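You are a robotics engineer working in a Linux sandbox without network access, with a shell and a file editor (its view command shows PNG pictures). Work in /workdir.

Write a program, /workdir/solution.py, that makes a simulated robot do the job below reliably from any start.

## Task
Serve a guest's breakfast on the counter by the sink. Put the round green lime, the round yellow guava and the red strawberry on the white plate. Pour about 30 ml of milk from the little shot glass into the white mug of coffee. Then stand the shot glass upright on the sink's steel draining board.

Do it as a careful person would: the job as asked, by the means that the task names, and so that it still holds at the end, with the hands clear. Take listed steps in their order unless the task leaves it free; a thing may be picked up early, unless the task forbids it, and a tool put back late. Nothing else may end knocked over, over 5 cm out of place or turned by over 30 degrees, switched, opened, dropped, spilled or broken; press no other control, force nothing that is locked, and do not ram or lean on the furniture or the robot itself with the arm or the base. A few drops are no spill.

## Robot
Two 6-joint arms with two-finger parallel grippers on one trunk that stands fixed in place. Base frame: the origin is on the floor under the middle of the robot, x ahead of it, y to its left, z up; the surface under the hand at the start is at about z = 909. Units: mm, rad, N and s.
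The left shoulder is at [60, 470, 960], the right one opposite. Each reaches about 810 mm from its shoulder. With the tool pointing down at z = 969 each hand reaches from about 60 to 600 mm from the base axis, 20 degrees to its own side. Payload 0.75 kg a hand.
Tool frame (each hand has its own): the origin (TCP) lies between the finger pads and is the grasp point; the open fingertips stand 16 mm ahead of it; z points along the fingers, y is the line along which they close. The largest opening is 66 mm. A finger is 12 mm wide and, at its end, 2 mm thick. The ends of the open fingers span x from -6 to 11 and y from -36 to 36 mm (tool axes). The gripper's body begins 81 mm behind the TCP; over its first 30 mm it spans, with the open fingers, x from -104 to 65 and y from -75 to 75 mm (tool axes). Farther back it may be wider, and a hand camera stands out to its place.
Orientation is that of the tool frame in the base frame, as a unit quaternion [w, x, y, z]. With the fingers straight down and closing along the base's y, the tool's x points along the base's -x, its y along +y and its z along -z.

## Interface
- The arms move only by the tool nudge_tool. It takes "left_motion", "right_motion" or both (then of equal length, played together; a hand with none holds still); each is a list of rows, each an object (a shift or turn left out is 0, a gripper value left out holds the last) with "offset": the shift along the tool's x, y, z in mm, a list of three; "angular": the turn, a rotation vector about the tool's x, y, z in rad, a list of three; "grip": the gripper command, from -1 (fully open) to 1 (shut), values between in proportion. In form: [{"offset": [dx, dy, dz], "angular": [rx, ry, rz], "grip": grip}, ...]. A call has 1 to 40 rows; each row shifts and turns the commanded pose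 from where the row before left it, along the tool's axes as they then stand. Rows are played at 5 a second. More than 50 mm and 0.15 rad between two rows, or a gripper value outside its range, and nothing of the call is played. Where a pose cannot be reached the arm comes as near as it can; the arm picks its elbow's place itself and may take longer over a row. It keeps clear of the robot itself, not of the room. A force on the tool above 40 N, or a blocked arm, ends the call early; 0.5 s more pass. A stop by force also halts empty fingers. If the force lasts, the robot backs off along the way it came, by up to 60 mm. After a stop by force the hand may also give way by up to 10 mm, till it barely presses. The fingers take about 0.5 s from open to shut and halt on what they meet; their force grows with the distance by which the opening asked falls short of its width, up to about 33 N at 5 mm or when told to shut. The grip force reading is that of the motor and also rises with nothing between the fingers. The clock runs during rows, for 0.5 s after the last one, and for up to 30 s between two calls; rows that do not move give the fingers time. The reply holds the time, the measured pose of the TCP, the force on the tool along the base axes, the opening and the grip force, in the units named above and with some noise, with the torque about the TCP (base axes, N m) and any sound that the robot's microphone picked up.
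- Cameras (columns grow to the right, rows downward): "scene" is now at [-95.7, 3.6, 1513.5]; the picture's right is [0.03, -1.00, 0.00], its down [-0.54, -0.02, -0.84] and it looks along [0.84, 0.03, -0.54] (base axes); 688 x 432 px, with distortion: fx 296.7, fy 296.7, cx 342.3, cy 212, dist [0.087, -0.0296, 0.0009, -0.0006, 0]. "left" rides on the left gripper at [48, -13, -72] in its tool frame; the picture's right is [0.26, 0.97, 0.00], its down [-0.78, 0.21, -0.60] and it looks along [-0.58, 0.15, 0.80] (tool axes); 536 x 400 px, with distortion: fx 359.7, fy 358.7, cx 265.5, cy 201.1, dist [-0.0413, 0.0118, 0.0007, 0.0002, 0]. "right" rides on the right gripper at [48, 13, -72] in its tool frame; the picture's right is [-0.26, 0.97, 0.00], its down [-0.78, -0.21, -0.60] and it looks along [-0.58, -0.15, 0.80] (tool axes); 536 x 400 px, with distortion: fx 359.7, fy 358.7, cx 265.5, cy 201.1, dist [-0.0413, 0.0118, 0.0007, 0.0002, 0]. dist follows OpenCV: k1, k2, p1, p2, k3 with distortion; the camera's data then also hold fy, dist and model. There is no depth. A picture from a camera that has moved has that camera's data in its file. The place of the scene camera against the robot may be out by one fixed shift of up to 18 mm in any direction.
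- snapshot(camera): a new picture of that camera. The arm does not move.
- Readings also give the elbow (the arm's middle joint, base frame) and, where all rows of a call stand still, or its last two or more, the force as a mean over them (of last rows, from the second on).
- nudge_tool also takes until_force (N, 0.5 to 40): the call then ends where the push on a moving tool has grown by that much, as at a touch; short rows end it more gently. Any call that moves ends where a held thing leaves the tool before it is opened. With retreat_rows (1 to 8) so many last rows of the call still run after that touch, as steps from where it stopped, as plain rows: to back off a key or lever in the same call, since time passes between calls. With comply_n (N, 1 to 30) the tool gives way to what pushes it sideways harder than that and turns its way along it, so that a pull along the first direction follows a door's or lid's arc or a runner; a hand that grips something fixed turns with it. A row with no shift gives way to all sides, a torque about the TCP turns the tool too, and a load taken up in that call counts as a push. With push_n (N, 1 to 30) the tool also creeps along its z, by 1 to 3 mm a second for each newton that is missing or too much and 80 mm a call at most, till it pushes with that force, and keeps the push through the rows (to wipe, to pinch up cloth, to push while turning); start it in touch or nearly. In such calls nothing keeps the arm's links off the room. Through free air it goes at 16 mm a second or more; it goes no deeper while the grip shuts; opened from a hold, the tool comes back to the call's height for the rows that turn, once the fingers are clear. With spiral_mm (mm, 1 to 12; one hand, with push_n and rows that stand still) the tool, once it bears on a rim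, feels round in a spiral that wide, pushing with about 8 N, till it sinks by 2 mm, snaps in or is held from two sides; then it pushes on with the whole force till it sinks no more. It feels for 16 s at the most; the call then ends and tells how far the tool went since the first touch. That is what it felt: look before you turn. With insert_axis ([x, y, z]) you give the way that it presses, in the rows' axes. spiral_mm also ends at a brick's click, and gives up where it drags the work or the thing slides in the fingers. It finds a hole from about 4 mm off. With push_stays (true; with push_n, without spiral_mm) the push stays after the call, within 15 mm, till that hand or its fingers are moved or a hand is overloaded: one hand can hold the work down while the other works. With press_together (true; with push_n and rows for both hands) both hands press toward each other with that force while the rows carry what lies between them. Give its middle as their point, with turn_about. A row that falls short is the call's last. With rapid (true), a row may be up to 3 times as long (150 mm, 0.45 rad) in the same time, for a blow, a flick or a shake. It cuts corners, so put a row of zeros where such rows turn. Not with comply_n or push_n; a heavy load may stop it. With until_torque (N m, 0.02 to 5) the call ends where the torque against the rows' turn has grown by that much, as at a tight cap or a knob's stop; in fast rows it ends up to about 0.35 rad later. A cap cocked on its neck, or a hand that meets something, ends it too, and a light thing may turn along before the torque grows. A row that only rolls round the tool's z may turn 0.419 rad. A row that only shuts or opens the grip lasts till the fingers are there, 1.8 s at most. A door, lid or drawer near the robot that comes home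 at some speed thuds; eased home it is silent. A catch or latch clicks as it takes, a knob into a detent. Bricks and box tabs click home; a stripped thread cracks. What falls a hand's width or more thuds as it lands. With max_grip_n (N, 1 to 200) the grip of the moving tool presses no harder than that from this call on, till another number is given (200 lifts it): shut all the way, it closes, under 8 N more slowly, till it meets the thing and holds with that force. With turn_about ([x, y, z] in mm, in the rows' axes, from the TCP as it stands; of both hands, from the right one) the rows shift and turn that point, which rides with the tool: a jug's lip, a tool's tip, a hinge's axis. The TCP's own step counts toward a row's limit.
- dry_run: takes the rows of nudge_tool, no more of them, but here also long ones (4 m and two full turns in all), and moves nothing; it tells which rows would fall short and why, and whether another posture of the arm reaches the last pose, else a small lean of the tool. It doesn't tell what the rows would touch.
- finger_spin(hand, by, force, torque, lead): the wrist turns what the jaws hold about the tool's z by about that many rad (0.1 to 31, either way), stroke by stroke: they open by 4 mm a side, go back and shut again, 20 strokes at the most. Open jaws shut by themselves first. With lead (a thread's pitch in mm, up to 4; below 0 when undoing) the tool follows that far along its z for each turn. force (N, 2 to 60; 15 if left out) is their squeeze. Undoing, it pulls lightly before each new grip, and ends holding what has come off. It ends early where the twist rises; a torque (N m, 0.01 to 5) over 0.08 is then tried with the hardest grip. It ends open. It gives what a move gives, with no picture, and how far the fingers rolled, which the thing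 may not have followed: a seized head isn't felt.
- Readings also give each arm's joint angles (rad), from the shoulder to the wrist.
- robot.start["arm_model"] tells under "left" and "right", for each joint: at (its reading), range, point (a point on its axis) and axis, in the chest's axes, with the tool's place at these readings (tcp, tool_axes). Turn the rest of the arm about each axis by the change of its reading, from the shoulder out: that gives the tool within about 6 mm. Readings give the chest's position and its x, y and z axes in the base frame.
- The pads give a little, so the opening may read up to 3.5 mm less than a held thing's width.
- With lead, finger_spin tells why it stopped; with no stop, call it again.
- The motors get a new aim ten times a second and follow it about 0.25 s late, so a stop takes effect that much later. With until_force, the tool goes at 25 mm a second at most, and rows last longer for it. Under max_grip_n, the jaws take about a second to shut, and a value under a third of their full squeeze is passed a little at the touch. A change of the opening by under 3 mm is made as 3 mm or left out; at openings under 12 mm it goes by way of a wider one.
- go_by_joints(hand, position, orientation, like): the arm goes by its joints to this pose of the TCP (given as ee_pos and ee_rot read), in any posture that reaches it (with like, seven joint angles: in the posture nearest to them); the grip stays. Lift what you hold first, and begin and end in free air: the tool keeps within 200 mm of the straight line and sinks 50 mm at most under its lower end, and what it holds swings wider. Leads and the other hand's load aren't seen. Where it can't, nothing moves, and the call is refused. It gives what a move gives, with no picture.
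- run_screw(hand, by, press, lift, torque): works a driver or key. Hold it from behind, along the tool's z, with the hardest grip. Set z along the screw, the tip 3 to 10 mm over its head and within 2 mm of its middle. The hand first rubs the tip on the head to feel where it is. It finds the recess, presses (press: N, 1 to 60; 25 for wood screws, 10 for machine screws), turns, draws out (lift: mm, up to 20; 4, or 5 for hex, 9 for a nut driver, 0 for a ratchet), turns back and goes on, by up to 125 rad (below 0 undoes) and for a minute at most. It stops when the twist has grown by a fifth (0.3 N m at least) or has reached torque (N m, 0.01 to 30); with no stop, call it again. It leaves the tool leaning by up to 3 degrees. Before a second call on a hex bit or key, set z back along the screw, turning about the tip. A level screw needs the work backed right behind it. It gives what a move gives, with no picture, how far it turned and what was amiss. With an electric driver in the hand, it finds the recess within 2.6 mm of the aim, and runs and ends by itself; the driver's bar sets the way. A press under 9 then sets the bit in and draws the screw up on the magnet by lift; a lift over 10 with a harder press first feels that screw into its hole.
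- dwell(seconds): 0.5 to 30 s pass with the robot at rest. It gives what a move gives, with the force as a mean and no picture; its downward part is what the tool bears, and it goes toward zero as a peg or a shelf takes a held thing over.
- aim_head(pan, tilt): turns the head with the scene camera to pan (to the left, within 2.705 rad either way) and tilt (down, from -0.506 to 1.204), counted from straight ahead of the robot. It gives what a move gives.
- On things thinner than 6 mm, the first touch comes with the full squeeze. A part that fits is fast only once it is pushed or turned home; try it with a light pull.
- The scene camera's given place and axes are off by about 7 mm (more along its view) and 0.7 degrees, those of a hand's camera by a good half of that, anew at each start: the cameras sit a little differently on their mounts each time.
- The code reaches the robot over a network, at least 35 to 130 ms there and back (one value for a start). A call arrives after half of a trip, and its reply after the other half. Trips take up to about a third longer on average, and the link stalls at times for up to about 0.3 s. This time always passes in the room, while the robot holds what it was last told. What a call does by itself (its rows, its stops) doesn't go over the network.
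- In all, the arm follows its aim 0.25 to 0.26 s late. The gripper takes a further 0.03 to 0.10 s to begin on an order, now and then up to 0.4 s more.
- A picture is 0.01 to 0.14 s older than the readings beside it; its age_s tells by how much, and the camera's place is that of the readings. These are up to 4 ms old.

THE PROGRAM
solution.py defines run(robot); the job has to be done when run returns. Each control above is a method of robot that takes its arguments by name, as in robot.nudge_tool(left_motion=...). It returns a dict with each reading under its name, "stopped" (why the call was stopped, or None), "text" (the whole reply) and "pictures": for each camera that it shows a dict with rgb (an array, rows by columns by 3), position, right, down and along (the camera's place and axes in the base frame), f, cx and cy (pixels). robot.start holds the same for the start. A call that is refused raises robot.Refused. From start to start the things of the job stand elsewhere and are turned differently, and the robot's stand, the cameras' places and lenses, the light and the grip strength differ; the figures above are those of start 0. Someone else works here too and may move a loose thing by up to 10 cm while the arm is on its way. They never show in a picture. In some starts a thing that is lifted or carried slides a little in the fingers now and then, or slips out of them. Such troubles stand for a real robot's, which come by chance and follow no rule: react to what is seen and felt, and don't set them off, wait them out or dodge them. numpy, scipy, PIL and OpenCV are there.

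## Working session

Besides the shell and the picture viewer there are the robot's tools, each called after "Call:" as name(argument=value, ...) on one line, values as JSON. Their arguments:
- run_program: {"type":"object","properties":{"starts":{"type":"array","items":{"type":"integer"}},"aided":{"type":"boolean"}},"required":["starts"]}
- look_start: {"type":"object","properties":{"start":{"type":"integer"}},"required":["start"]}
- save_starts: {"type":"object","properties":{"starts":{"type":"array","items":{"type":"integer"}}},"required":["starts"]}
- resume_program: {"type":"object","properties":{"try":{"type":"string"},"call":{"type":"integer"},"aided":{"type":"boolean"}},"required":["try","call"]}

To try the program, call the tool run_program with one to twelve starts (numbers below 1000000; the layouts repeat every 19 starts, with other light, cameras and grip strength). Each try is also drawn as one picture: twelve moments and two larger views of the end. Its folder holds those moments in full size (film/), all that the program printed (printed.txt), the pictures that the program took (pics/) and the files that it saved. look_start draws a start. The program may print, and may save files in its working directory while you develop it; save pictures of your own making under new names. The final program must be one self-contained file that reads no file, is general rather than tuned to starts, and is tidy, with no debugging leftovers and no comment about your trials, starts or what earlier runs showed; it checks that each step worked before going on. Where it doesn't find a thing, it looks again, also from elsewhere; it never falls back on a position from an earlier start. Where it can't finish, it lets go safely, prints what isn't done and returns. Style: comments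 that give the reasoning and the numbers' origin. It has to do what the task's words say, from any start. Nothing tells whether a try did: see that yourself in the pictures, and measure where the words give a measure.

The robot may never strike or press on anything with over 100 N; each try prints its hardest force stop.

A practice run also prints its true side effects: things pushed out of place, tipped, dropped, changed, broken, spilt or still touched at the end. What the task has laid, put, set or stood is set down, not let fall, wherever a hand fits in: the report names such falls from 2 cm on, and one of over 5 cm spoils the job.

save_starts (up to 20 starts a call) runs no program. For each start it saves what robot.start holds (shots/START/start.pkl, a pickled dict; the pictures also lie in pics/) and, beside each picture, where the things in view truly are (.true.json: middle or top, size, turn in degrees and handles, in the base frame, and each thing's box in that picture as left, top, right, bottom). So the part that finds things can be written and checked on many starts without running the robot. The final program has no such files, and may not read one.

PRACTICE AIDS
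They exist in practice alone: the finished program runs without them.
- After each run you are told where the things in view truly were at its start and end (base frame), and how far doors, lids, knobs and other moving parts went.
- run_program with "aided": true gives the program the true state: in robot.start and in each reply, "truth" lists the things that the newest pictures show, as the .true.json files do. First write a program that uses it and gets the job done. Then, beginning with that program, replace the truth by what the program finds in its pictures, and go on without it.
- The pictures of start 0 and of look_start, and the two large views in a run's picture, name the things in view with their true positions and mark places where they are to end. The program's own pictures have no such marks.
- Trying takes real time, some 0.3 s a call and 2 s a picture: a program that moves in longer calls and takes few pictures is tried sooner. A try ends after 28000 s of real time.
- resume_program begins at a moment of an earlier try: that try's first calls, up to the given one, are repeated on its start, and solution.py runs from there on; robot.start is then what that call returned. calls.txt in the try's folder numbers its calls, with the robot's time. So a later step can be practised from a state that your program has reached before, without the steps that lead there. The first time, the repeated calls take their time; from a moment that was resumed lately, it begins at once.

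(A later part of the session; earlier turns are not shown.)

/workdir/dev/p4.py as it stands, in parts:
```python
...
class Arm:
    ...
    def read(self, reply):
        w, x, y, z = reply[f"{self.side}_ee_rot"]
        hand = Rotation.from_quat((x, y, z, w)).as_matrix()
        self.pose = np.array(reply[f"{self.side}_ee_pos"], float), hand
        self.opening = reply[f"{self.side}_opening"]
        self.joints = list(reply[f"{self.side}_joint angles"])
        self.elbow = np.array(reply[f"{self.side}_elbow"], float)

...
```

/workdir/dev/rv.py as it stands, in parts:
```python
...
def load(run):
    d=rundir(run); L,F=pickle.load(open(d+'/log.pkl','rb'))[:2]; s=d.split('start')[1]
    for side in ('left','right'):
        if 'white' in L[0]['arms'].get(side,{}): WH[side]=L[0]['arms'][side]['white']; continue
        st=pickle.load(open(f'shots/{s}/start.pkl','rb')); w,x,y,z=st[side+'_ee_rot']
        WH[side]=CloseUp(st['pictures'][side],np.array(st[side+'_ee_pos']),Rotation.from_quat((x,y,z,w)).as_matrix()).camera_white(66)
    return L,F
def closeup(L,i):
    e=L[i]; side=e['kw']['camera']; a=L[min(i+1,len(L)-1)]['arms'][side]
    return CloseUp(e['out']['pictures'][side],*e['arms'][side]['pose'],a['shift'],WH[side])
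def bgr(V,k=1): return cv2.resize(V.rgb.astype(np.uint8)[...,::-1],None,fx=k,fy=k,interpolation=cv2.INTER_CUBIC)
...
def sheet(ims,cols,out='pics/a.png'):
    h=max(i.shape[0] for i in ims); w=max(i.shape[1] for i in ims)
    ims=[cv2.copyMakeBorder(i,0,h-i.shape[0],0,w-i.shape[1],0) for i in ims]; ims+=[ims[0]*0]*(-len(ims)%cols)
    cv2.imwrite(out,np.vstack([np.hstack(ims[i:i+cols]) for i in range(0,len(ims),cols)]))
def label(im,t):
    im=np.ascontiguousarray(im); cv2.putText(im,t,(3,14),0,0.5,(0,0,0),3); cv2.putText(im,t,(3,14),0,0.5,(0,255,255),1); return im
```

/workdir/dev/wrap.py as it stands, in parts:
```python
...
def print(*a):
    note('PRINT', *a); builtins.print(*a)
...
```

Call:
run_program(starts=[71,72,73], aided=true)

```text
start 71: the program ran to its end; ended at 108 s after 102 calls; force stops 0; side effects: none; picture: runs/043_start71/film.png
truly, at the start (base frame, mm): strawberry middle [562.0, -436.0, 937.0], turned 62.0 degrees; side plate top [519.0, -96.0, 931.0], turned -98.0 degrees; guava middle [526.0, -243.0, 946.0], turned 4.0 degrees; lime middle [574.0, -354.0, 944.0], turned -142.0 degrees; shot glass middle [614.0, 179.0, 963.0], turned -126.0 degrees; coffee mug middle [491.0, 98.0, 967.0], turned -110.0 degrees; draining board top [610.0, 335.0, 923.0], turned -90.0 degrees; sponge middle [550.0, -590.0, 939.0]; large plate dial middle [672.0, -365.0, 974.0], turned to 0.0 degrees (shut 0.0, open 240.0); hot plate plug middle [680.0, -546.0, 940.0], turned 104.0 degrees
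truly, at the end (base frame, mm): strawberry middle [495.0, -109.0, 945.0], turned 69.0 degrees; side plate top [518.0, -95.0, 931.0], turned -98.0 degrees; guava middle [554.0, -97.0, 954.0], turned 17.0 degrees; lime middle [516.0, -49.0, 952.0], turned -111.0 degrees; shot glass middle [614.0, 179.0, 963.0], turned -126.0 degrees; coffee mug middle [491.0, 98.0, 967.0], turned -110.0 degrees; draining board top [610.0, 335.0, 923.0], turned -90.0 degrees; sponge middle [550.0, -590.0, 939.0]; large plate dial middle [672.0, -365.0, 974.0], turned to 0.0 degrees (shut 0.0, open 240.0); hot plate plug middle [680.0, -546.0, 940.0], turned 104.0 degrees
truly, parts that move: large plate dial turns from 0 (shut) to 240 (open) degrees: 0 at the start, 0 to 0 on the way, 0 at the end; small plate dial turns from 0 (shut) to 240 (open) degrees: 0 at the start, 0 to 0 on the way, 0 at the end
Looking for the guava again: it is not where it was.
Looking for the guava again: it is not where it was.
Not done: 0 ml of milk are poured, not 30; the glass is not seen standing on the draining board.

start 72: the program ran to its end; ended at 82 s after 72 calls; force stops 0; side effects: none; picture: runs/043_start72/film.png
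truly, at the start (base frame, mm): strawberry middle [361.0, -433.0, 937.0], turned 66.0 degrees; side plate top [357.0, -66.0, 931.0], turned -90.0 degrees; guava middle [465.0, -454.0, 946.0], turned -105.0 degrees; lime middle [360.0, -304.0, 944.0], turned 85.0 degrees; shot glass middle [349.0, 73.0, 963.0], turned 159.0 degrees; coffee mug middle [435.0, 110.0, 967.0], turned -96.0 degrees; draining board top [460.0, 285.0, 923.0], turned -90.0 degrees; side plate middle [357.0, -66.0, 935.0], turned -90.0 degrees; small plate dial middle [522.0, -205.0, 974.0], turned to 0.0 degrees (shut 0.0, open 240.0); lid middle [555.0, 197.0, 1158.0], turned -115.0 degrees; water bottle middle [555.0, 197.0, 1043.0], turned -115.0 degrees; large plate dial middle [522.0, -415.0, 974.0], turned to 0.0 degrees (shut 0.0, open 240.0); lid middle [562.0, 122.0, 1158.0], turned -85.0 degrees; tap spout middle [737.0, 546.0, 1097.0], turned to 0.0 degrees (shut -60.0, open 45.0)
truly, at the end (base frame, mm): strawberry middle [327.0, -87.0, 945.0], turned 26.0 degrees; side plate top [357.0, -69.0, 931.0], turned -89.0 degrees; guava middle [386.0, -80.0, 954.0], turned -33.0 degrees; lime middle [358.0, -32.0, 952.0], turned 69.0 degrees; shot glass middle [349.0, 73.0, 963.0], turned 159.0 degrees; coffee mug middle [435.0, 110.0, 967.0], turned -96.0 degrees; draining board top [460.0, 285.0, 923.0], turned -90.0 degrees; large plate dial middle [522.0, -415.0, 974.0], turned to 0.0 degrees (shut 0.0, open 240.0); sponge middle [400.0, -640.0, 939.0]; hot plate plug middle [530.0, -597.0, 940.0], turned 104.0 degrees; lid middle [555.0, 197.0, 1158.0], turned -115.0 degrees; small plate dial middle [522.0, -205.0, 974.0], turned to 0.0 degrees (shut 0.0, open 240.0); water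 bottle middle [555.0, 197.0, 1043.0], turned -115.0 degrees; lid middle [562.0, 122.0, 1158.0], turned -85.0 degrees; hot plate middle [640.0, -300.0, 957.0], turned -90.0 degrees; tap spout middle [737.0, 546.0, 1097.0], turned to 0.0 degrees (shut -60.0, open 45.0)
truly, parts that move: small plate dial turns from 0 (shut) to 240 (open) degrees: 0 at the start, 0 to 0 on the way, 0 at the end; large plate dial turns from 0 (shut) to 240 (open) degrees: 0 at the start, 0 to 0 on the way, 0 at the end; tap spout turns from -60 (shut) to 45 (open) degrees: 0 at the start, 0 to 0 on the way, 0 at the end
Not done: 0 ml of milk are poured, not 30; the glass is not seen standing on the draining board.

start 73: the program ran to its end; ended at 78 s after 73 calls; force stops 0; side effects: none; picture: runs/043_start73/film.png
truly, at the start (base frame, mm): strawberry middle [469.0, -417.0, 937.0], turned 171.0 degrees; side plate top [540.0, -100.0, 931.0], turned -90.0 degrees; guava middle [593.0, -329.0, 946.0], turned 62.0 degrees; lime middle [519.0, -269.0, 944.0], turned 145.0 degrees; shot glass middle [588.0, 200.0, 963.0], turned 83.0 degrees; coffee mug middle [524.0, 91.0, 967.0], turned 69.0 degrees; draining board top [610.0, 335.0, 923.0], turned -90.0 degrees; sponge middle [550.0, -590.0, 939.0]; large plate dial middle [672.0, -365.0, 974.0], turned to 0.0 degrees (shut 0.0, open 240.0); hot plate plug middle [680.0, -546.0, 940.0], turned 104.0 degrees
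truly, at the end (base frame, mm): strawberry middle [497.0, -93.0, 947.0], turned -119.0 degrees; side plate top [535.0, -94.0, 931.0], turned -91.0 degrees; guava middle [544.0, -111.0, 954.0], turned 83.0 degrees; lime middle [523.0, -58.0, 952.0], turned 173.0 degrees; shot glass middle [588.0, 200.0, 963.0], turned 83.0 degrees; coffee mug middle [524.0, 91.0, 967.0], turned 69.0 degrees; draining board top [610.0, 335.0, 923.0], turned -90.0 degrees; sponge middle [550.0, -590.0, 939.0]; large plate dial middle [672.0, -365.0, 974.0], turned to 0.0 degrees (shut 0.0, open 240.0); hot plate plug middle [680.0, -546.0, 940.0], turned 104.0 degrees
truly, parts that move: large plate dial turns from 0 (shut) to 240 (open) degrees: 0 at the start, 0 to 0 on the way, 0 at the end; small plate dial turns from 0 (shut) to 240 (open) degrees: 0 at the start, 0 to 0 on the way, 0 at the end
Not done: 0 ml of milk are poured, not 30; the glass is not seen standing on the draining board.
```

```bash
cd /workdir && cp sol_042.py solution.py && grep -h "REL\|sag\|PRINT\|grip right 0" runs/043_*/notes.txt | cut -c1-130
```

```text
 16 grip right 0 36.7 tcp [575.7,-356.5,943.5] off [-1.1,-4.4,-3.7] F [8.0,0.0,-0.0]
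 20 sag 0.1 true 2.1
 22 REL lime pitch 50 air read 4 true 2 read-true [2.0,-4.0,2.0] load [1.6,0.0,-0.4,20.5] plate [519.0,-96.0]
 32 PRINT Looking for the guava again: it is not where it was.
 42 PRINT Looking for the guava again: it is not where it was.
 60 grip right 0 40.3 tcp [524.5,-243.8,945.6] off [-1.3,-0.8,-4.1] F [10.0,5.0,2.0]
 64 sag -0.4 true 1.3
 66 REL guava pitch 50 air read 3 true 2 read-true [2.0,-6.0,1.0] load [1.7,0.0,-0.8,23.0] plate [519.0,-95.0]
 88 grip right 0 29.1 tcp [561.5,-439.4,944.2] off [-0.8,-1.5,-0.4] F [12.0,0.0,-0.0]
 92 sag 0.0 true 0.0
 94 REL strawberry pitch 62 air read 1 true 0 read-true [-1.0,-3.0,1.0] load [1.1,0.0,6.6,14.5] plate [518.0,-95.0]
102 PRINT Not done: 0 ml of milk are poured, not 30; the glass is not seen standing on the draining board.
 12 grip right 0 37.8 tcp [364.2,-306.3,944.1] off [-0.2,1.0,-2.4] F [3.0,1.0,8.0]
 16 sag -1.3 true -1.0
 18 REL lime pitch 75 air read 1 true 2 read-true [-1.0,1.0,-1.0] load [1.4,0.0,0.6,20.5] plate [357.0,-66.0]
 34 grip right 0 44.1 tcp [461.3,-442.4,950.4] off [1.4,0.9,0.7] F [-8.0,-1.0,0.0]
 38 sag -1.3 true -1.4
 45 REL guava pitch 76 air read -1 true 0 read-true [-1.0,-2.0,-1.0] load [3.6,0.0,3.6,23.0] plate [357.0,-66.0]
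 58 grip right 0 27.7 tcp [361.5,-435.8,941.3] off [-0.7,-0.9,-2.7] F [1.0,0.0,4.0]
 62 sag -3.0 true 1.1
 64 REL strawberry pitch 75 air read 2 true 0 read-true [0.0,2.0,1.0] load [0.0,0.0,3.8,14.5] plate [357.0,-66.0]
 72 PRINT Not done: 0 ml of milk are poured, not 30; the glass is not seen standing on the draining board.
 11 grip right 0 37.0 tcp [512.0,-267.2,943.3] off [1.1,-0.7,-3.9] F [-3.0,-3.0,2.0]
 15 sag -2.0 true 0.5
 17 REL lime pitch 50 air read 3 true 2 read-true [-5.0,-10.0,1.0] load [1.2,0.0,-0.5,20.5] plate [539.0,-100.0]
 34 grip right 0 40.5 tcp [599.3,-333.6,948.9] off [-0.5,0.1,-1.2] F [17.0,3.0,0.0]
 38 sag -0.6 true 3.5
 40 REL guava pitch 50 air read 5 true 1 read-true [6.0,-4.0,4.0] load [2.8,0.0,1.8,23.0] plate [536.0,-93.0]
 59 grip right 0 29.2 tcp [470.2,-418.4,943.6] off [0.8,-0.4,-0.4] F [-11.0,-2.0,-0.0]
 63 sag -0.9 true 1.6
 65 REL strawberry pitch 62 air read 2 true 2 read-true [-2.0,-3.0,1.0] load [3.2,0.0,6.1,14.5] plate [536.0,-94.0]
 73 PRINT Not done: 0 ml of milk are poured, not 30; the glass is not seen standing on the draining board.
```

```bash
cd /workdir && cmp solution.py sol_042.py && echo same; wc -l solution.py; ls runs | tail -20; ls runs/043_start71; grep -n "guava\|survey" runs/043_start71/notes.txt | head -60
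```

```text
same
1715 solution.py
041_start63
041_start64
041_start65
041_start66
041_start67
041_start68
041_start69
042_start70
042_start71
042_start72
042_start73
042_start74
042_start75
042_start76
042_start77
042_start78
042_start81
043_start71
043_start72
043_start73
calls.txt
film
film.png
log.pkl
notes.txt
pics
printed.txt
solution.py
1:  4 survey bo [1,-1] pl [0,2] mu [-3,-3] gl [11,4] li [3,0] gu [-3,1] st [-1,1]
11: 28 survey bo [0,-2] pl [-3,1] mu [-5,-4] gl [9,3] li [-1,0] gu [-5,0] st [-3,-1]
12: 30 see guava err [-2.8,2.4]
13: 32 see guava NONE
14: 32 PRINT Looking for the guava again: it is not where it was.
15: 38 survey bo [0,-2] pl [-2,1] mu [-5,-4] gl [9,3] li [0,0] gu [-5,0] st [-2,-1]
16: 40 see guava err [-3.9,-3.9]
17: 42 see guava NONE
18: 42 PRINT Looking for the guava again: it is not where it was.
19: 48 survey bo [0,-2] pl [-2,1] mu [-5,-4] gl [3,3] li [0,0] gu [-5,-1] st [-3,0]
20: 50 see guava err [-2.8,2.7]
21: 52 see guava err [-1.8,-1.4]
22: 59 see guava err [-2.1,-2.9]
25: 64 see guava err [1.5,-5.8]
27: 66 REL guava pitch 50 air read 3 true 2 read-true [2.0,-6.0,1.0] load [1.7,0.0,-0.8,23.0] plate [519.0,-95.0]
29: 72 survey bo [2,-3] pl [0,-1] mu [-3,-5] gl [2,1] li [1,-1] gu [-2,-2] st [-2,-2]
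40:100 survey bo [2,-3] pl [0,-1] mu [-3,-5] gl [4,1] li [2,-2] gu [1,-2] st [0,-2]
41:102 survey bo [2,-3] pl [0,-1] mu [-2,-5] gl [4,1] li [3,-2] gu [0,-2] st [0,-2]
```

```bash
cd /workdir && cat runs/043_start71/printed.txt | head -60; wc -l dev/p*.py; cat dev/rv.py
```

```text
Looking for the guava again: it is not where it was.
Looking for the guava again: it is not where it was.
Not done: 0 ml of milk are poured, not 30; the glass is not seen standing on the draining board.
  182 dev/p1.py
  300 dev/p2.py
  192 dev/p3.py
  283 dev/p4.py
  758 dev/p5.py
 1715 total
"""helpers to revisit logged runs"""
import sys
_argv=sys.argv; exec(open('dev/tscene.py').read().split("if __name__")[0]); exec(''.join(open(f'dev/p{i}.py').read() for i in (3,4,5)))
import pickle
def rundir(run):
    r,_,s=str(run).partition('.'); return sorted(glob.glob(f'runs/{int(r):03d}_start{s or chr(42)}'))[0]
WH={}
def load(run):
    d=rundir(run); L,F=pickle.load(open(d+'/log.pkl','rb'))[:2]; s=d.split('start')[1]
    for side in ('left','right'):
        if 'white' in L[0]['arms'].get(side,{}): WH[side]=L[0]['arms'][side]['white']; continue
        st=pickle.load(open(f'shots/{s}/start.pkl','rb')); w,x,y,z=st[side+'_ee_rot']
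        WH[side]=CloseUp(st['pictures'][side],np.array(st[side+'_ee_pos']),Rotation.from_quat((x,y,z,w)).as_matrix()).camera_white(66)
    return L,F
def closeup(L,i):
    e=L[i]; side=e['kw']['camera']; a=L[min(i+1,len(L)-1)]['arms'][side]
    return CloseUp(e['out']['pictures'][side],*e['arms'][side]['pose'],a['shift'],WH[side])
def bgr(V,k=1): return cv2.resize(V.rgb.astype(np.uint8)[...,::-1],None,fx=k,fy=k,interpolation=cv2.INTER_CUBIC)
def dots(im,V,pts,k=1,col=(0,0,255),r=1):
    for u in V.project(pts): cv2.circle(im,tuple(((u+.5)*k-.5).round().astype(int)),r,col,-1)
def sheet(ims,cols,out='pics/a.png'):
    h=max(i.shape[0] for i in ims); w=max(i.shape[1] for i in ims)
    ims=[cv2.copyMakeBorder(i,0,h-i.shape[0],0,w-i.shape[1],0) for i in ims]; ims+=[ims[0]*0]*(-len(ims)%cols)
    cv2.imwrite(out,np.vstack([np.hstack(ims[i:i+cols]) for i in range(0,len(ims),cols)]))
def label(im,t):
    im=np.ascontiguousarray(im); cv2.putText(im,t,(3,14),0,0.5,(0,0,0),3); cv2.putText(im,t,(3,14),0,0.5,(0,255,255),1); return im
```

```bash
cd /workdir && cat dev/p3.py
```

```text
# ---------------------------------------------------------------------------------------------
# Measuring things in a hand camera's picture

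def best_fit(score, spread):
    """The parameters round zero that score best, and their score.

    Random guesses, thickest near zero; the best 60 breed the next round with less scatter, while
    the edges that `score(guesses, reach)` compares narrow from 3 px to 1.5 px.
    """
    rng = np.random.default_rng(0)
    spread = np.array(spread, float)
    guesses = rng.normal(size=(4000, len(spread))) * spread * rng.uniform(0.1, 1.2, (4000, 1))
    for i, reach in enumerate((3.0, 3.0, 2.5, 2.0, 2.0, 1.5, 1.5, 1.5)):
        scores = score(guesses, reach)
        ranks = np.argsort(0.004 * ((guesses / spread) ** 2).sum(axis=1) - scores)[:60]
        best, value = guesses[ranks[0]], float(scores[ranks[0]])
        parents = guesses[ranks]
        scatter = 0.25 * 0.65 ** i * np.cov(parents.T) + np.diag((0.15 * 0.6 ** i * spread) ** 2)
        changes = rng.multivariate_normal(0 * spread, scatter, 19 * len(parents))
        guesses = np.vstack([parents, np.repeat(parents, 19, axis=0) + changes])
    return best, value


def path(corners, n):
    """A polyline with n pieces between each two corners."""
    return np.vstack([corners[:1]] + [line(a, b, n + 1)[1:] for a, b in zip(corners, corners[1:])])


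def glass_radius(height):
    return GLASS_FOOT + (GLASS_RIM - GLASS_FOOT) * height / GLASS_HEIGHT


def glass_wall(angle, low, high, n, inset=0.0):
    """Points up the glass's wall, this many degrees round from the camera's side."""
    return line(*[arc(glass_radius(z) - inset, z, angle, angle, 1)[0] for z in (low, high)], n)


def milk_edge(height, n):
    """The near side of a level circle in the glass, which the wall's refraction flattens."""
    radius = glass_radius(height)
    return arc(1, height, -70, 70, n) * (radius - 2.0, radius - 0.8, 1)


class CloseUp(View):
    """A hand camera's picture, with the pose (tcp, hand) that the hand had."""

    def __init__(self, picture, tcp, hand, shift=(0, 0, 0), white=WHITE):
        super().__init__(picture, hand @ shift, white)
        self.tcp, self.hand = tcp, hand
        self.colour = np.dstack([self.light, self.red, self.yellow])
        # Which way the edges run, as a vector at twice their angle, so that both flanks of a thin
        # line add up while print and grain cancel. Taken against the contrast nearby, it is about 1
        # long on any sharp edge; soft shadows, with under 2 % of change a pixel, fade out.
        dx, dy = [cv2.Sobel(self.colour, cv2.CV_32F, *d, scale=1 / 8) for d in ((1, 0), (0, 1))]
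        xx, xy, yy = [(a * b).sum(axis=2) for a, b in ((dx, dx), (dx, dy), (dy, dy))]
        nearby = 2 * cv2.GaussianBlur(xx + yy, (0, 0), 3.0) + 0.02 ** 2
        self.edges = np.dstack([yy - xx, -2 * xy]) / nearby[..., None]
        self.blurs = {}

    def blurred(self, name, by):
        if (name, by) not in self.blurs:
            self.blurs[name, by] = cv2.GaussianBlur(getattr(self, name), (0, 0), by)
        return self.blurs[name, by]

    def pieces(self, curves):
        """Middle and direction, in the picture, of each piece (columns) of each curve (rows)."""
        pixels = self.project(curves)
        return (pixels[:, 1:] + pixels[:, :-1]) / 2, unit(np.diff(pixels, axis=1) + 1e-9)

    def step_across(self, curves, reach):
        """For each piece, how much lighter the picture is to its right than to its left."""
        middles, ways = self.pieces(curves)
        light, aside = self.blurred("light", reach / 2), reach * ways[..., ::-1] * (-1, 1)
        return sample(light, middles + aside) - sample(light, middles - aside)

    def along(self, curves, reach):
        """For each piece, from 1 where an edge runs along it to -1 where one crosses it."""
        middles, ways = self.pieces(curves)
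        (u, v), blur = np.moveaxis(ways, -1, 0), reach - 0.5
        edges = sample(self.blurred("edges", blur), middles) * math.hypot(1, blur / 1.3)
        return np.clip(edges[..., 0] * (u * u - v * v) + edges[..., 1] * 2 * u * v, -1, 1)

    def camera_white(self, opening):
        """This camera's white, with the fingers' inner faces for a grey card."""
        faces = [(FINGER_FACE + (0, opening / 2, 0)) * (1, side, 1) for side in (1, -1)]
        left, right = [self.outline(self.tcp + face @ self.hand.T) for face in faces]
        cast = np.median(self.rgb[left | right], axis=0) / FINGER_GREY + 1
        return WHITE * np.clip(cast / cast[1], 0.85, 1.15)

    def camera_shift(self, opening):
        """Where the camera really sits (tool axes), from the outlines of the open fingertips."""
        def score(shifts, reach):
            total = 0.0
            for side in (1, -1):
                tip = (path(FINGERTIP, 6) + (0, opening / 2, 0)) * (1, side, 1)
                steps = self.step_across(self.tcp + (tip - shifts[:, None]) @ self.hand.T, reach)
                total += row_means(np.tanh(side * steps)) / 2
            return total
        return best_fit(score, (4.0, 4.0, 4.0))

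    def glass_score(self, feet, axes, reach, filled):
        """How well glasses with these feet and axes, with milk up to `filled`, fit the picture."""
        def placed(points):
            return self.facing(feet, points, axes)

        def mean(values, outside=0.4):    # a part outside the picture speaks neither for nor against
            return np.nan_to_num(values, nan=outside).mean(axis=1)

        # The outline is where the rays graze the wall, a little to the camera's side of its middle.
        graze = math.degrees(math.acos(GLASS_RIM / max(apart(self.eye, feet[0]), 2 * GLASS_RIM)))
        left, right = [mean(self.along(placed(glass_wall(a, GLASS_FLOOR, 78, 16, 0.4)), reach))
                       for a in (graze, -graze)]
        bottom = placed(milk_edge(GLASS_FLOOR, 17))       # with the lighter milk above it
        floor = mean(self.along(bottom, reach) * ~(self.step_across(bottom, reach) > 0))
        # The rim shows as a band 0.8 mm wide. Seen edge on, its far half is no further evidence,
        # and a line that runs on beside the glass belongs to something behind it.
        halves = (-75, 75, 21), (115, 245, 17)
        rim = [arc(GLASS_RIM - 0.8, GLASS_HEIGHT - 0.4, *part) for part in halves]
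        near, far = [mean(self.along(placed(half), reach + 0.4)) for half in rim]
        slope = np.sum(unit(feet + GLASS_HEIGHT * axes - self.eye) * axes, axis=1)
        far = 0.35 + (far - 0.35) * ramp(np.abs(slope), 0.007, 0.035)
        for side in (1, -1):
            beside = placed(line((0, side * 22, GLASS_HEIGHT), (0, side * 32, GLASS_HEIGHT), 5))
            near -= 0.3 * np.maximum(mean(self.along(beside, 3.0), 0.0), 0)
        # The milk is plain: crossed by no edge, and white or, in the shade, yellowish from the tiles.
        milk = [placed(glass_wall(a, GLASS_FLOOR + 4, filled - 3, 20)) for a in (-40, 0, 40)]
        crossed = np.mean([np.nan_to_num(-self.along(part, 3.0)).max(axis=1) for part in milk], axis=0)
        colours = sample(self.colour, self.project(np.hstack(milk)[:, ::3]))
        light, red, yellow = np.moveaxis(colours, -1, 0)
        tint = np.hypot(red - 0.04, yellow - np.clip(yellow, 0.08, 0.16))
        plain = ramp(tint, 0.30, 0.15) * ramp(light, -1.8, -1.2)
        total = left + right + np.minimum(left, right) + 1.5 * floor + 1.2 * near + 0.8 * far
        return (total - 2 * np.maximum(crossed - 0.2, 0)) / 6.5 * row_means(plain, 0.95)

    def glass(self, foot, axis, spread, filled):
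        """Foot, axis and score of the best fitting glass near this one.

        `spread` is how far it may lie ahead, aside and along its axis (mm), and by how much it may
        be tipped ahead and aside (rad), about the TCP: the hand is off, or the glass swings in it.
        """
        ahead = unit(np.cross(self.hand[:, 1], axis))
        frame = np.stack([ahead, np.cross(axis, ahead), axis])

        def poses(guesses):
            tips = Rotation.from_rotvec(guesses[:, 3:] @ frame[[1, 0]])
            return self.tcp + tips.apply(foot - self.tcp + guesses[:, :3] @ frame), tips.apply(axis)

        def score(guesses, reach):
            return self.glass_score(*poses(guesses), reach, filled)
        best, value = best_fit(score, spread)
        feet, axes = poses(best[None])
        return feet[0], axes[0], value

    def milk_level(self, foot, axis):
        """Height of the milk in this glass, or None: the lowest sharp edge above the plain white.

        The milk's side scores under 0.1 and its edge from 0.25 up; above it anything may show through.
        """
        heights = np.arange(GLASS_FLOOR + 5, GLASS_HEIGHT - 5, 0.25)
        circles = np.array([milk_edge(z, 29) for z in heights])
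        scores = np.zeros(len(heights))
        for lean in np.linspace(-0.06, 0.06, 5):          # the glass is plumb to about 3 degrees
            leaning = (circles + lean * circles[..., 1:2] * UP).reshape(-1, 3)
            curves = self.facing(foot[None], leaning, axis).reshape(circles.shape)
            scores = np.maximum(scores, row_means(self.along(curves, 1.5)))
        sharp = scores > max(0.2, 0.55 * scores.max())
        if not sharp.any():
            return None
        first = int(np.argmax(sharp))
        return float(heights[first + np.argmax(scores[first:first + 8])])

    def fruit(self, name, foot, floor):
        """Foot and long way of the fruit nearest to `foot`, lying `floor` above the counter, or None."""
        length, width, height = FRUITS[name]
        found = []
        for outline in blobs(fruit_colour(self, name), 7):
            rays = self.rays(cv2.convexHull(outline)[:, 0])
            ray = unit(rays.mean(axis=0))
            side = unit(np.cross(ray, self.hand[:, 0]))
            plane = np.stack([side, np.cross(ray, side)], axis=1)
            m = cv2.moments((rays @ plane / (rays @ ray)[:, None]).astype(np.float32) * 1000)
            if m["m00"] <= 0:
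                continue
            ray = unit(ray + plane @ (m["m10"], m["m01"]) / m["m00"] / 1000)
            middle = self.at_height(ray, COUNTER + floor + height / 2)
            size = 2 * math.sqrt(m["m00"] / math.pi) / 1000 * np.linalg.norm(middle - self.eye)
            angle = math.atan2(2 * m["mu11"], m["mu20"] - m["mu02"]) / 2
            along = plane @ (math.cos(angle), math.sin(angle))
            if 0.6 * width < size < 1.3 * length:
                found.append((on_counter(middle), heading_of(along - ray * along[2] / ray[2])))
        return min(found, key=lambda f: apart(f[0], foot), default=None)
```

```bash
cd /workdir && sed -n 1,290p dev/p5.py
```

```text
# ---------------------------------------------------------------------------------------------
# Looking over the counter

class Lookout:
    """Keeps the room up to date from the scene camera, and learns how far that camera is off."""

    HEAD = ((0.0, 0.75), (0.3, 0.55), (-0.3, 0.95))       # pan and tilt; the first centres the counter

    def __init__(self, robot, room, left, right):
        self.robot, self.room, self.left, self.right = robot, room, left, right
        self.scale_shift = None       # along the camera's view, from the plate's seeming size
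        self.level_shift = np.zeros(3)            # over the counter, from what the hands measure
        self.eye = robot.start["pictures"]["scene"]["position"]
        self.not_glass = []           # spots that a closer look has ruled out
        self.boards = []              # sights of the board, less the level shift: it is fixed
        self.trust_anew()

    def trust_anew(self):
        """Counts all that is known of the camera's error as one vote, beside those to come."""
        self.votes = [self.level_shift]

    def measured(self, name, foot):
        """Takes a hand camera's place for a thing, and moves all else by the error that it shows."""
        error = on_counter(foot) - self.room.at[name]
        if np.linalg.norm(error) < 35:        # a larger one is no camera's: the thing was moved
            self.votes.append(self.level_shift + error)
            change = np.median(self.votes, axis=0) - self.level_shift
            self.level_shift = self.level_shift + change
            self.room.shift(change)
        self.room.at[name] = on_counter(foot)

    def scene(self, hidden=()):
        picture = self.robot.snapshot(camera="scene")["pictures"]["scene"]
        if self.scale_shift is None:
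            scene = Scene(picture)
            plate = scene.things().get("plate")
            if plate is None:
                return scene
            above = scene.eye[2] - COUNTER - PLATE_HEIGHT
            too_high = above * (1 - PLATE_SEEMS / scene.plate_rim(plate)[1])
            # The camera is off mostly along its view, which also goes 0.8 mm ahead for each mm down.
            self.scale_shift = np.clip(too_high, -35, 35) * np.array([0.8, 0.0, -1.0])
        return Scene(picture, self.scale_shift + self.level_shift, hidden)

    def past(self, arm):
        """A scene picture in which the forearm, the hand and its load are marked as hiding things."""
        (tcp, hand), balls = arm.pose, arm.balls()
        forearm = np.c_[line(tcp - WRIST_TO_TCP * hand[:, 2], arm.elbow, 9), np.full(9, 32.0)]
        return self.scene(np.vstack([np.c_[tcp + balls[:, :3] @ hand.T, balls[:, 3]], forearm]))

    def hidden_by(self, mug):
        """The middle of the stretch, 60 to 110 mm behind the mug's axis, where it hides the glass."""
        return mug + 85 * level(heading_of(mug - self.eye))

    def park(self, arm):
        if len(arm.load):             # on the way the hand turns, which would empty a glass
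            raise Trouble(f"the {arm.side} hand is not empty")
        if np.linalg.norm(arm.goal[0] - arm.home[0]) > 5:
            if self.room.clutter is None:     # at the start both hands are high above everything
                arm.move(arm.home)
            else:
                self.room.travel(arm, arm.home, room=30.0, step=45.0)
        arm.regain()

    def survey(self, *wanted):
        """Finds everything anew with the hands parked, and looks on while a wanted thing is missing."""
        room, found = self.room, {}
        self.park(self.left)
        self.park(self.right)
        for pan, tilt in self.HEAD:
            self.robot.aim_head(pan=pan, tilt=tilt)
            scene = self.scene()
            things = scene.things(self.not_glass)
            if not found:
                room.bottles = scene.bottles()
                known = [(foot, FRUITS[name][0] / 2 + 2, FRUITS[name][2])
                         for name, foot in things.items() if name in FRUITS]
                known += [(things["plate"], PLATE_RADIUS + 3, PLATE_HEIGHT)] if "plate" in things else []
                room.clutter, room.clutter_shift = scene.clutter(known), np.zeros(3)
            if "board" in things:
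                self.boards.append(things["board"] - self.level_shift)
            if self.boards:
                found["board"] = np.median(self.boards[:5], axis=0) + self.level_shift
            if "mug" in things and "mug" not in found:
                room.handle = scene.handle(things["mug"])
            room.at = found = {**things, **found}
            if all(name in found for name in wanted):
                return
        self.robot.aim_head(pan=self.HEAD[0][0], tilt=self.HEAD[0][1])
        self.search_from_above([name for name in wanted if name in FRUITS])

    def search_from_above(self, fruits):
        """Looks behind things for fruit, with the right hand's camera along the counter's front edge."""
        room, arm = self.room, self.right
        for y in (-130.0, -370.0, -610.0):
            if all(name in room.at for name in fruits):
                break
            room.travel(arm, (np.array([230.0, y, 1200.0]), arm.home[1]), step=45.0)
            room.at = {**Scene(arm.picture(), white=arm.white).fruits(room.at.get("plate")), **room.at}


# ---------------------------------------------------------------------------------------------
# The fruit

class FruitServer:
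    GRIP = {"lime": 6, "guava": 6, "strawberry": 4}      # N; soft food keeps a dent from 7 on
    # Where each goes on the plate, in degrees: the first farthest from the incoming hand, and the
    # small one in front, where the others do not hide it.
    PLACE = {"lime": 95, "guava": -25, "strawberry": -145}
    SPREAD = 33.0                     # from the plate's middle: 57 mm between two fruits' middles
    CARRY = PLATE_HEIGHT + 15         # the fruit's underside on the way: it has not far to fall
    # The two looks on the way down, from the grasp in tool axes: both have the fruit in mid-picture.
    FAR, NEAR = np.array([60.0, 12.0, -100.0]), np.array([25.0, 0.0, -50.0])
    TRIES = 5

    def __init__(self, arm, room, lookout):
        self.arm, self.room, self.lookout = arm, room, lookout

    def missing(self):
        """The fruits that the last look has not shown well inside the plate's rim."""
        return [name for name in FRUITS
                if name not in self.room.at or not self.room.on_plate(self.room.at[name], 25.0)]

    def serve(self):
        """Serves fruit by fruit, with a look over the counter before each and after the last."""
        tries = dict.fromkeys(FRUITS, 0)
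        while True:
            self.lookout.survey("plate", *FRUITS)
            to_do = [name for name in self.missing() if name in self.room.at and tries[name] < self.TRIES]
            if not to_do or "plate" not in self.room.at:
                return
            name = to_do[0]
            tries[name] += 1
            try:
                self.pick(name)
                self.place(name)
            except Trouble as trouble:
                print(f"Looking for the {name} again: {trouble}.")
                self.let_go()

    def let_go(self):
        """Lowers what the hand may still hold as far as there is room, and draws the open hand back."""
        arm, room = self.arm, self.room
        if len(arm.load) and arm.opening > 15:
            spot = arm.goal[0] + arm.goal[1] @ arm.load[0, :3]
            poses = [self.held_over(spot, arm.goal[1], room.floor(spot) + h) for h in range(3, 150, 6)]
            lowest = poses[int(np.argmax(room.gaps(arm.balls(), poses, ["plate"]) > 0))]
            with suppress(Trouble):   # a stop on the way down means that the fruit rests on something
                arm.move(lowest, step=10.0)
        arm.release()
        arm.move(shifted(arm.goal, 20 * UP - 50 * arm.goal[1][:, 2]), step=15.0)
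        arm.wait(2.0)                 # what has slipped comes to rest

    def hands(self, spot, pitches):
        """Ways to point the hand at a spot, each with its cost: plumb and straight out is best."""
        for pitch in np.radians(pitches):
            for swing in np.radians(range(-90, 91, 15)):
                yield (tool_axes(self.arm.heading_to(spot) + swing, pitch),
                       2 * abs(swing) + 8 * (math.pi / 2 - pitch))

    def grasp(self, name, hand):
        """The fruit's middle goes 3 mm ahead of the TCP, or so that the tips clear the counter by 5."""
        foot, half = self.room.at[name], FRUITS[name][2] / 2
        middle = on_counter(foot, self.room.floor(foot) + half)
        return middle - hand @ (PAD + (0, 0, max(3.0, 21 - half))), hand

    def choose_grasp(self, name, long_way=None):
        """The hand's axes that keep 20 mm from the neighbours and close across the fruit's long way.

        The costs count in mm of missing room.
        """
        foot, (length, width, _) = self.room.at[name], FRUITS[name]
        without = [name, "plate"] if self.room.on_plate(foot) else [name]

        def cost(hand, awkward):
            pose = self.grasp(name, hand)
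            poses = [pose, shifted(pose, -25 * hand[:, 2]), shifted(pose, hand @ self.NEAR)]
            gap = self.room.gaps(hand_balls(WIDEST), poses, without).min()
            skew = 0 if long_way is None else (hand[:, 1] @ level(long_way)) ** 2
            return (awkward + crowding(gap, 20) + 60 * (length / width - 1) * skew
                    + 300 * strain(self.arm.side, poses + [shifted(pose, 45 * UP)]))
        # From a flatter hand, the camera would look too much along the counter to judge distances.
        return min(self.hands(foot, (90, 75, 62)), key=lambda way: cost(*way))[0]

    def sight(self, name, within):
        """Measures the fruit's place anew with the hand's camera. Returns its long way."""
        foot = self.room.at[name]
        seen = self.arm.look().fruit(name, foot, self.room.floor(foot))
        if seen is None or apart(seen[0], foot) > within:
            raise Trouble("it is not where it was")
        self.room.at[name] = seen[0]
        return seen[1]

    def pick(self, name):
        """Closes in by three looks or more; each leaves an error of about a tenth of its distance."""
        arm, room = self.arm, self.room
        from_afar = room.at[name]
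        hand = self.choose_grasp(name)
        room.travel(arm, shifted(self.grasp(name, hand), hand @ self.FAR), step=45.0)
        long_way = self.sight(name, 70.0)
        if apart(room.at[name], from_afar) < 45:      # not moved: either camera may be that far off
            room.at[name] = (room.at[name] + from_afar) / 2
        hand = self.choose_grasp(name, long_way)
        for _ in range(3):
            aimed_at = room.at[name]
            room.travel(arm, shifted(self.grasp(name, hand), hand @ self.NEAR), room=8.0)
            self.sight(name, 45.0)
            if apart(room.at[name], aimed_at) < 15:   # farther aside, a finger may hide a part of it
                break
        arm.move(shifted(self.grasp(name, hand), -32 * hand[:, 2]), self.grasp(name, hand), step=12.0)
        for _ in range(3):
            arm.settle()
            self.sight(name, 22.0)
            if apart(self.grasp(name, hand)[0], arm.pose[0]) < 3.5:
                break
            arm.move(self.grasp(name, hand), step=5.0)
        foot, room.at[name] = room.at[name], from_afar
        self.lookout.measured(name, foot)
        arm.grip(0.0, self.GRIP[name])
        self.check_hold(name)
        half = FRUITS[name][2] / 2
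        middle = (on_counter(foot, room.floor(foot) + half) - arm.pose[0]) @ arm.pose[1]
        arm.load = np.array([[middle[0], 0.0, middle[2], half]])
        del room.at[name]

    def check_hold(self, name):
        """The opening must suit the fruit: the pads give by 3.5 mm, and its ends are narrower."""
        length, width, _ = FRUITS[name]
        if not width - 11 < self.arm.opening < length + 4:
            raise Trouble(f"the fingers are {self.arm.opening:.0f} mm apart")

    def sag(self, name):
        """How much lower than at the grasp the held fruit seems to the hand's camera."""
        arm = self.arm
        middle = arm.pose[0] + arm.pose[1] @ arm.load[0, :3]
        view = arm.look()
        seen = view.fruit(name, middle, middle[2] - COUNTER - arm.load[0, 3])
        if seen is None:
            return 0.0
        # A lower fruit lies on a steeper ray, which comes down to the old height nearer to the camera.
        return (apart(view.eye, middle) / apart(view.eye, seen[0]) - 1) * (view.eye[2] - middle[2])

    def held_over(self, spot, hand, height):
        """The pose that holds the fruit with its underside this high above the spot."""
        return on_counter(spot, height + self.arm.load[0, 3]) - hand @ self.arm.load[0, :3], hand

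    def choose_place(self, name):
        """The spot on the plate and the hand's axes that leave the opening fingers 8 mm of room."""
        arm, plate = self.arm, self.room.at["plate"]
        balls = np.vstack([hand_balls(arm.opening + 12), arm.load + (0, 0, 0, 3)])
        ways = []
        for swing in (0, 30, -30, 60, -60, 90, -90, 120, -120, 180):
            spot = plate + self.SPREAD * level(math.radians(self.PLACE[name] + swing))
            for hand, awkward in self.hands(spot, (90, 75, 62, 50)):
                poses = [self.held_over(spot, hand, h) for h in (PLATE_FLOOR, self.CARRY)]
                gap = self.room.gaps(balls, poses, ["plate"]).min()
                rolling = 3 * np.linalg.norm(turn_of(arm.goal[1].T @ hand))
                ways.append((awkward + rolling + abs(swing) / 10 + 2 * crowding(gap, 8)
                             + 300 * strain(arm.side, poses), spot, hand))
        return min(ways, key=lambda way: way[0])[1:]

    def carry_to_plate(self, name):
        """Brings the fruit over its spot, and sees that the plate is still under it."""
        arm, room = self.arm, self.room
        lifted = arm.goal
        for looks in range(4):
            self.check_hold(name)
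            spot, hand = self.choose_place(name)
            room.travel(arm, self.held_over(spot, hand, self.CARRY), room=10.0)
            plate = self.lookout.past(arm).plate(round_about(room.at["plate"]))
            # A plate that was just seen from aside and does not show now is right under the hand.
            if looks > 0 if plate is None else apart(plate, room.at["plate"]) < 15:
                return spot, hand
            room.travel(arm, lifted, room=10.0)       # out of the way of a clear look
            scene = self.lookout.past(arm)
            plate = scene.plate(round_about(room.at["plate"]))
            if plate is None:
                break
            room.at["plate"] = scene.plate_rim(plate)[0]
            room.at.update({other: foot for other, foot in scene.fruits(plate).items() if other != name})
        raise Trouble("the plate is not where it was")

    def place(self, name):
        arm, room = self.arm, self.room
        arm.move(shifted(arm.goal, self.CARRY * UP), step=12.0)
        spot, hand = self.carry_to_plate(name)
        slid = float(np.clip(self.sag(name), 0.0, 15.0))
        self.check_hold(name)
```

```bash
cd /workdir && cat > dev/v71.py <<'E'
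exec(open('dev/rv.py').read())
L,F=load('43.71')
ims=[]
for i,e in enumerate(L):
    if 28<=i<=60 and e.get('kw',{}).get('camera') in('left','right'):
        ims.append(label(bgr(closeup(L,i)),str(i)))
print(len(ims)); sheet(ims,3)
E
python3 dev/v71.py
```

```text
7
```

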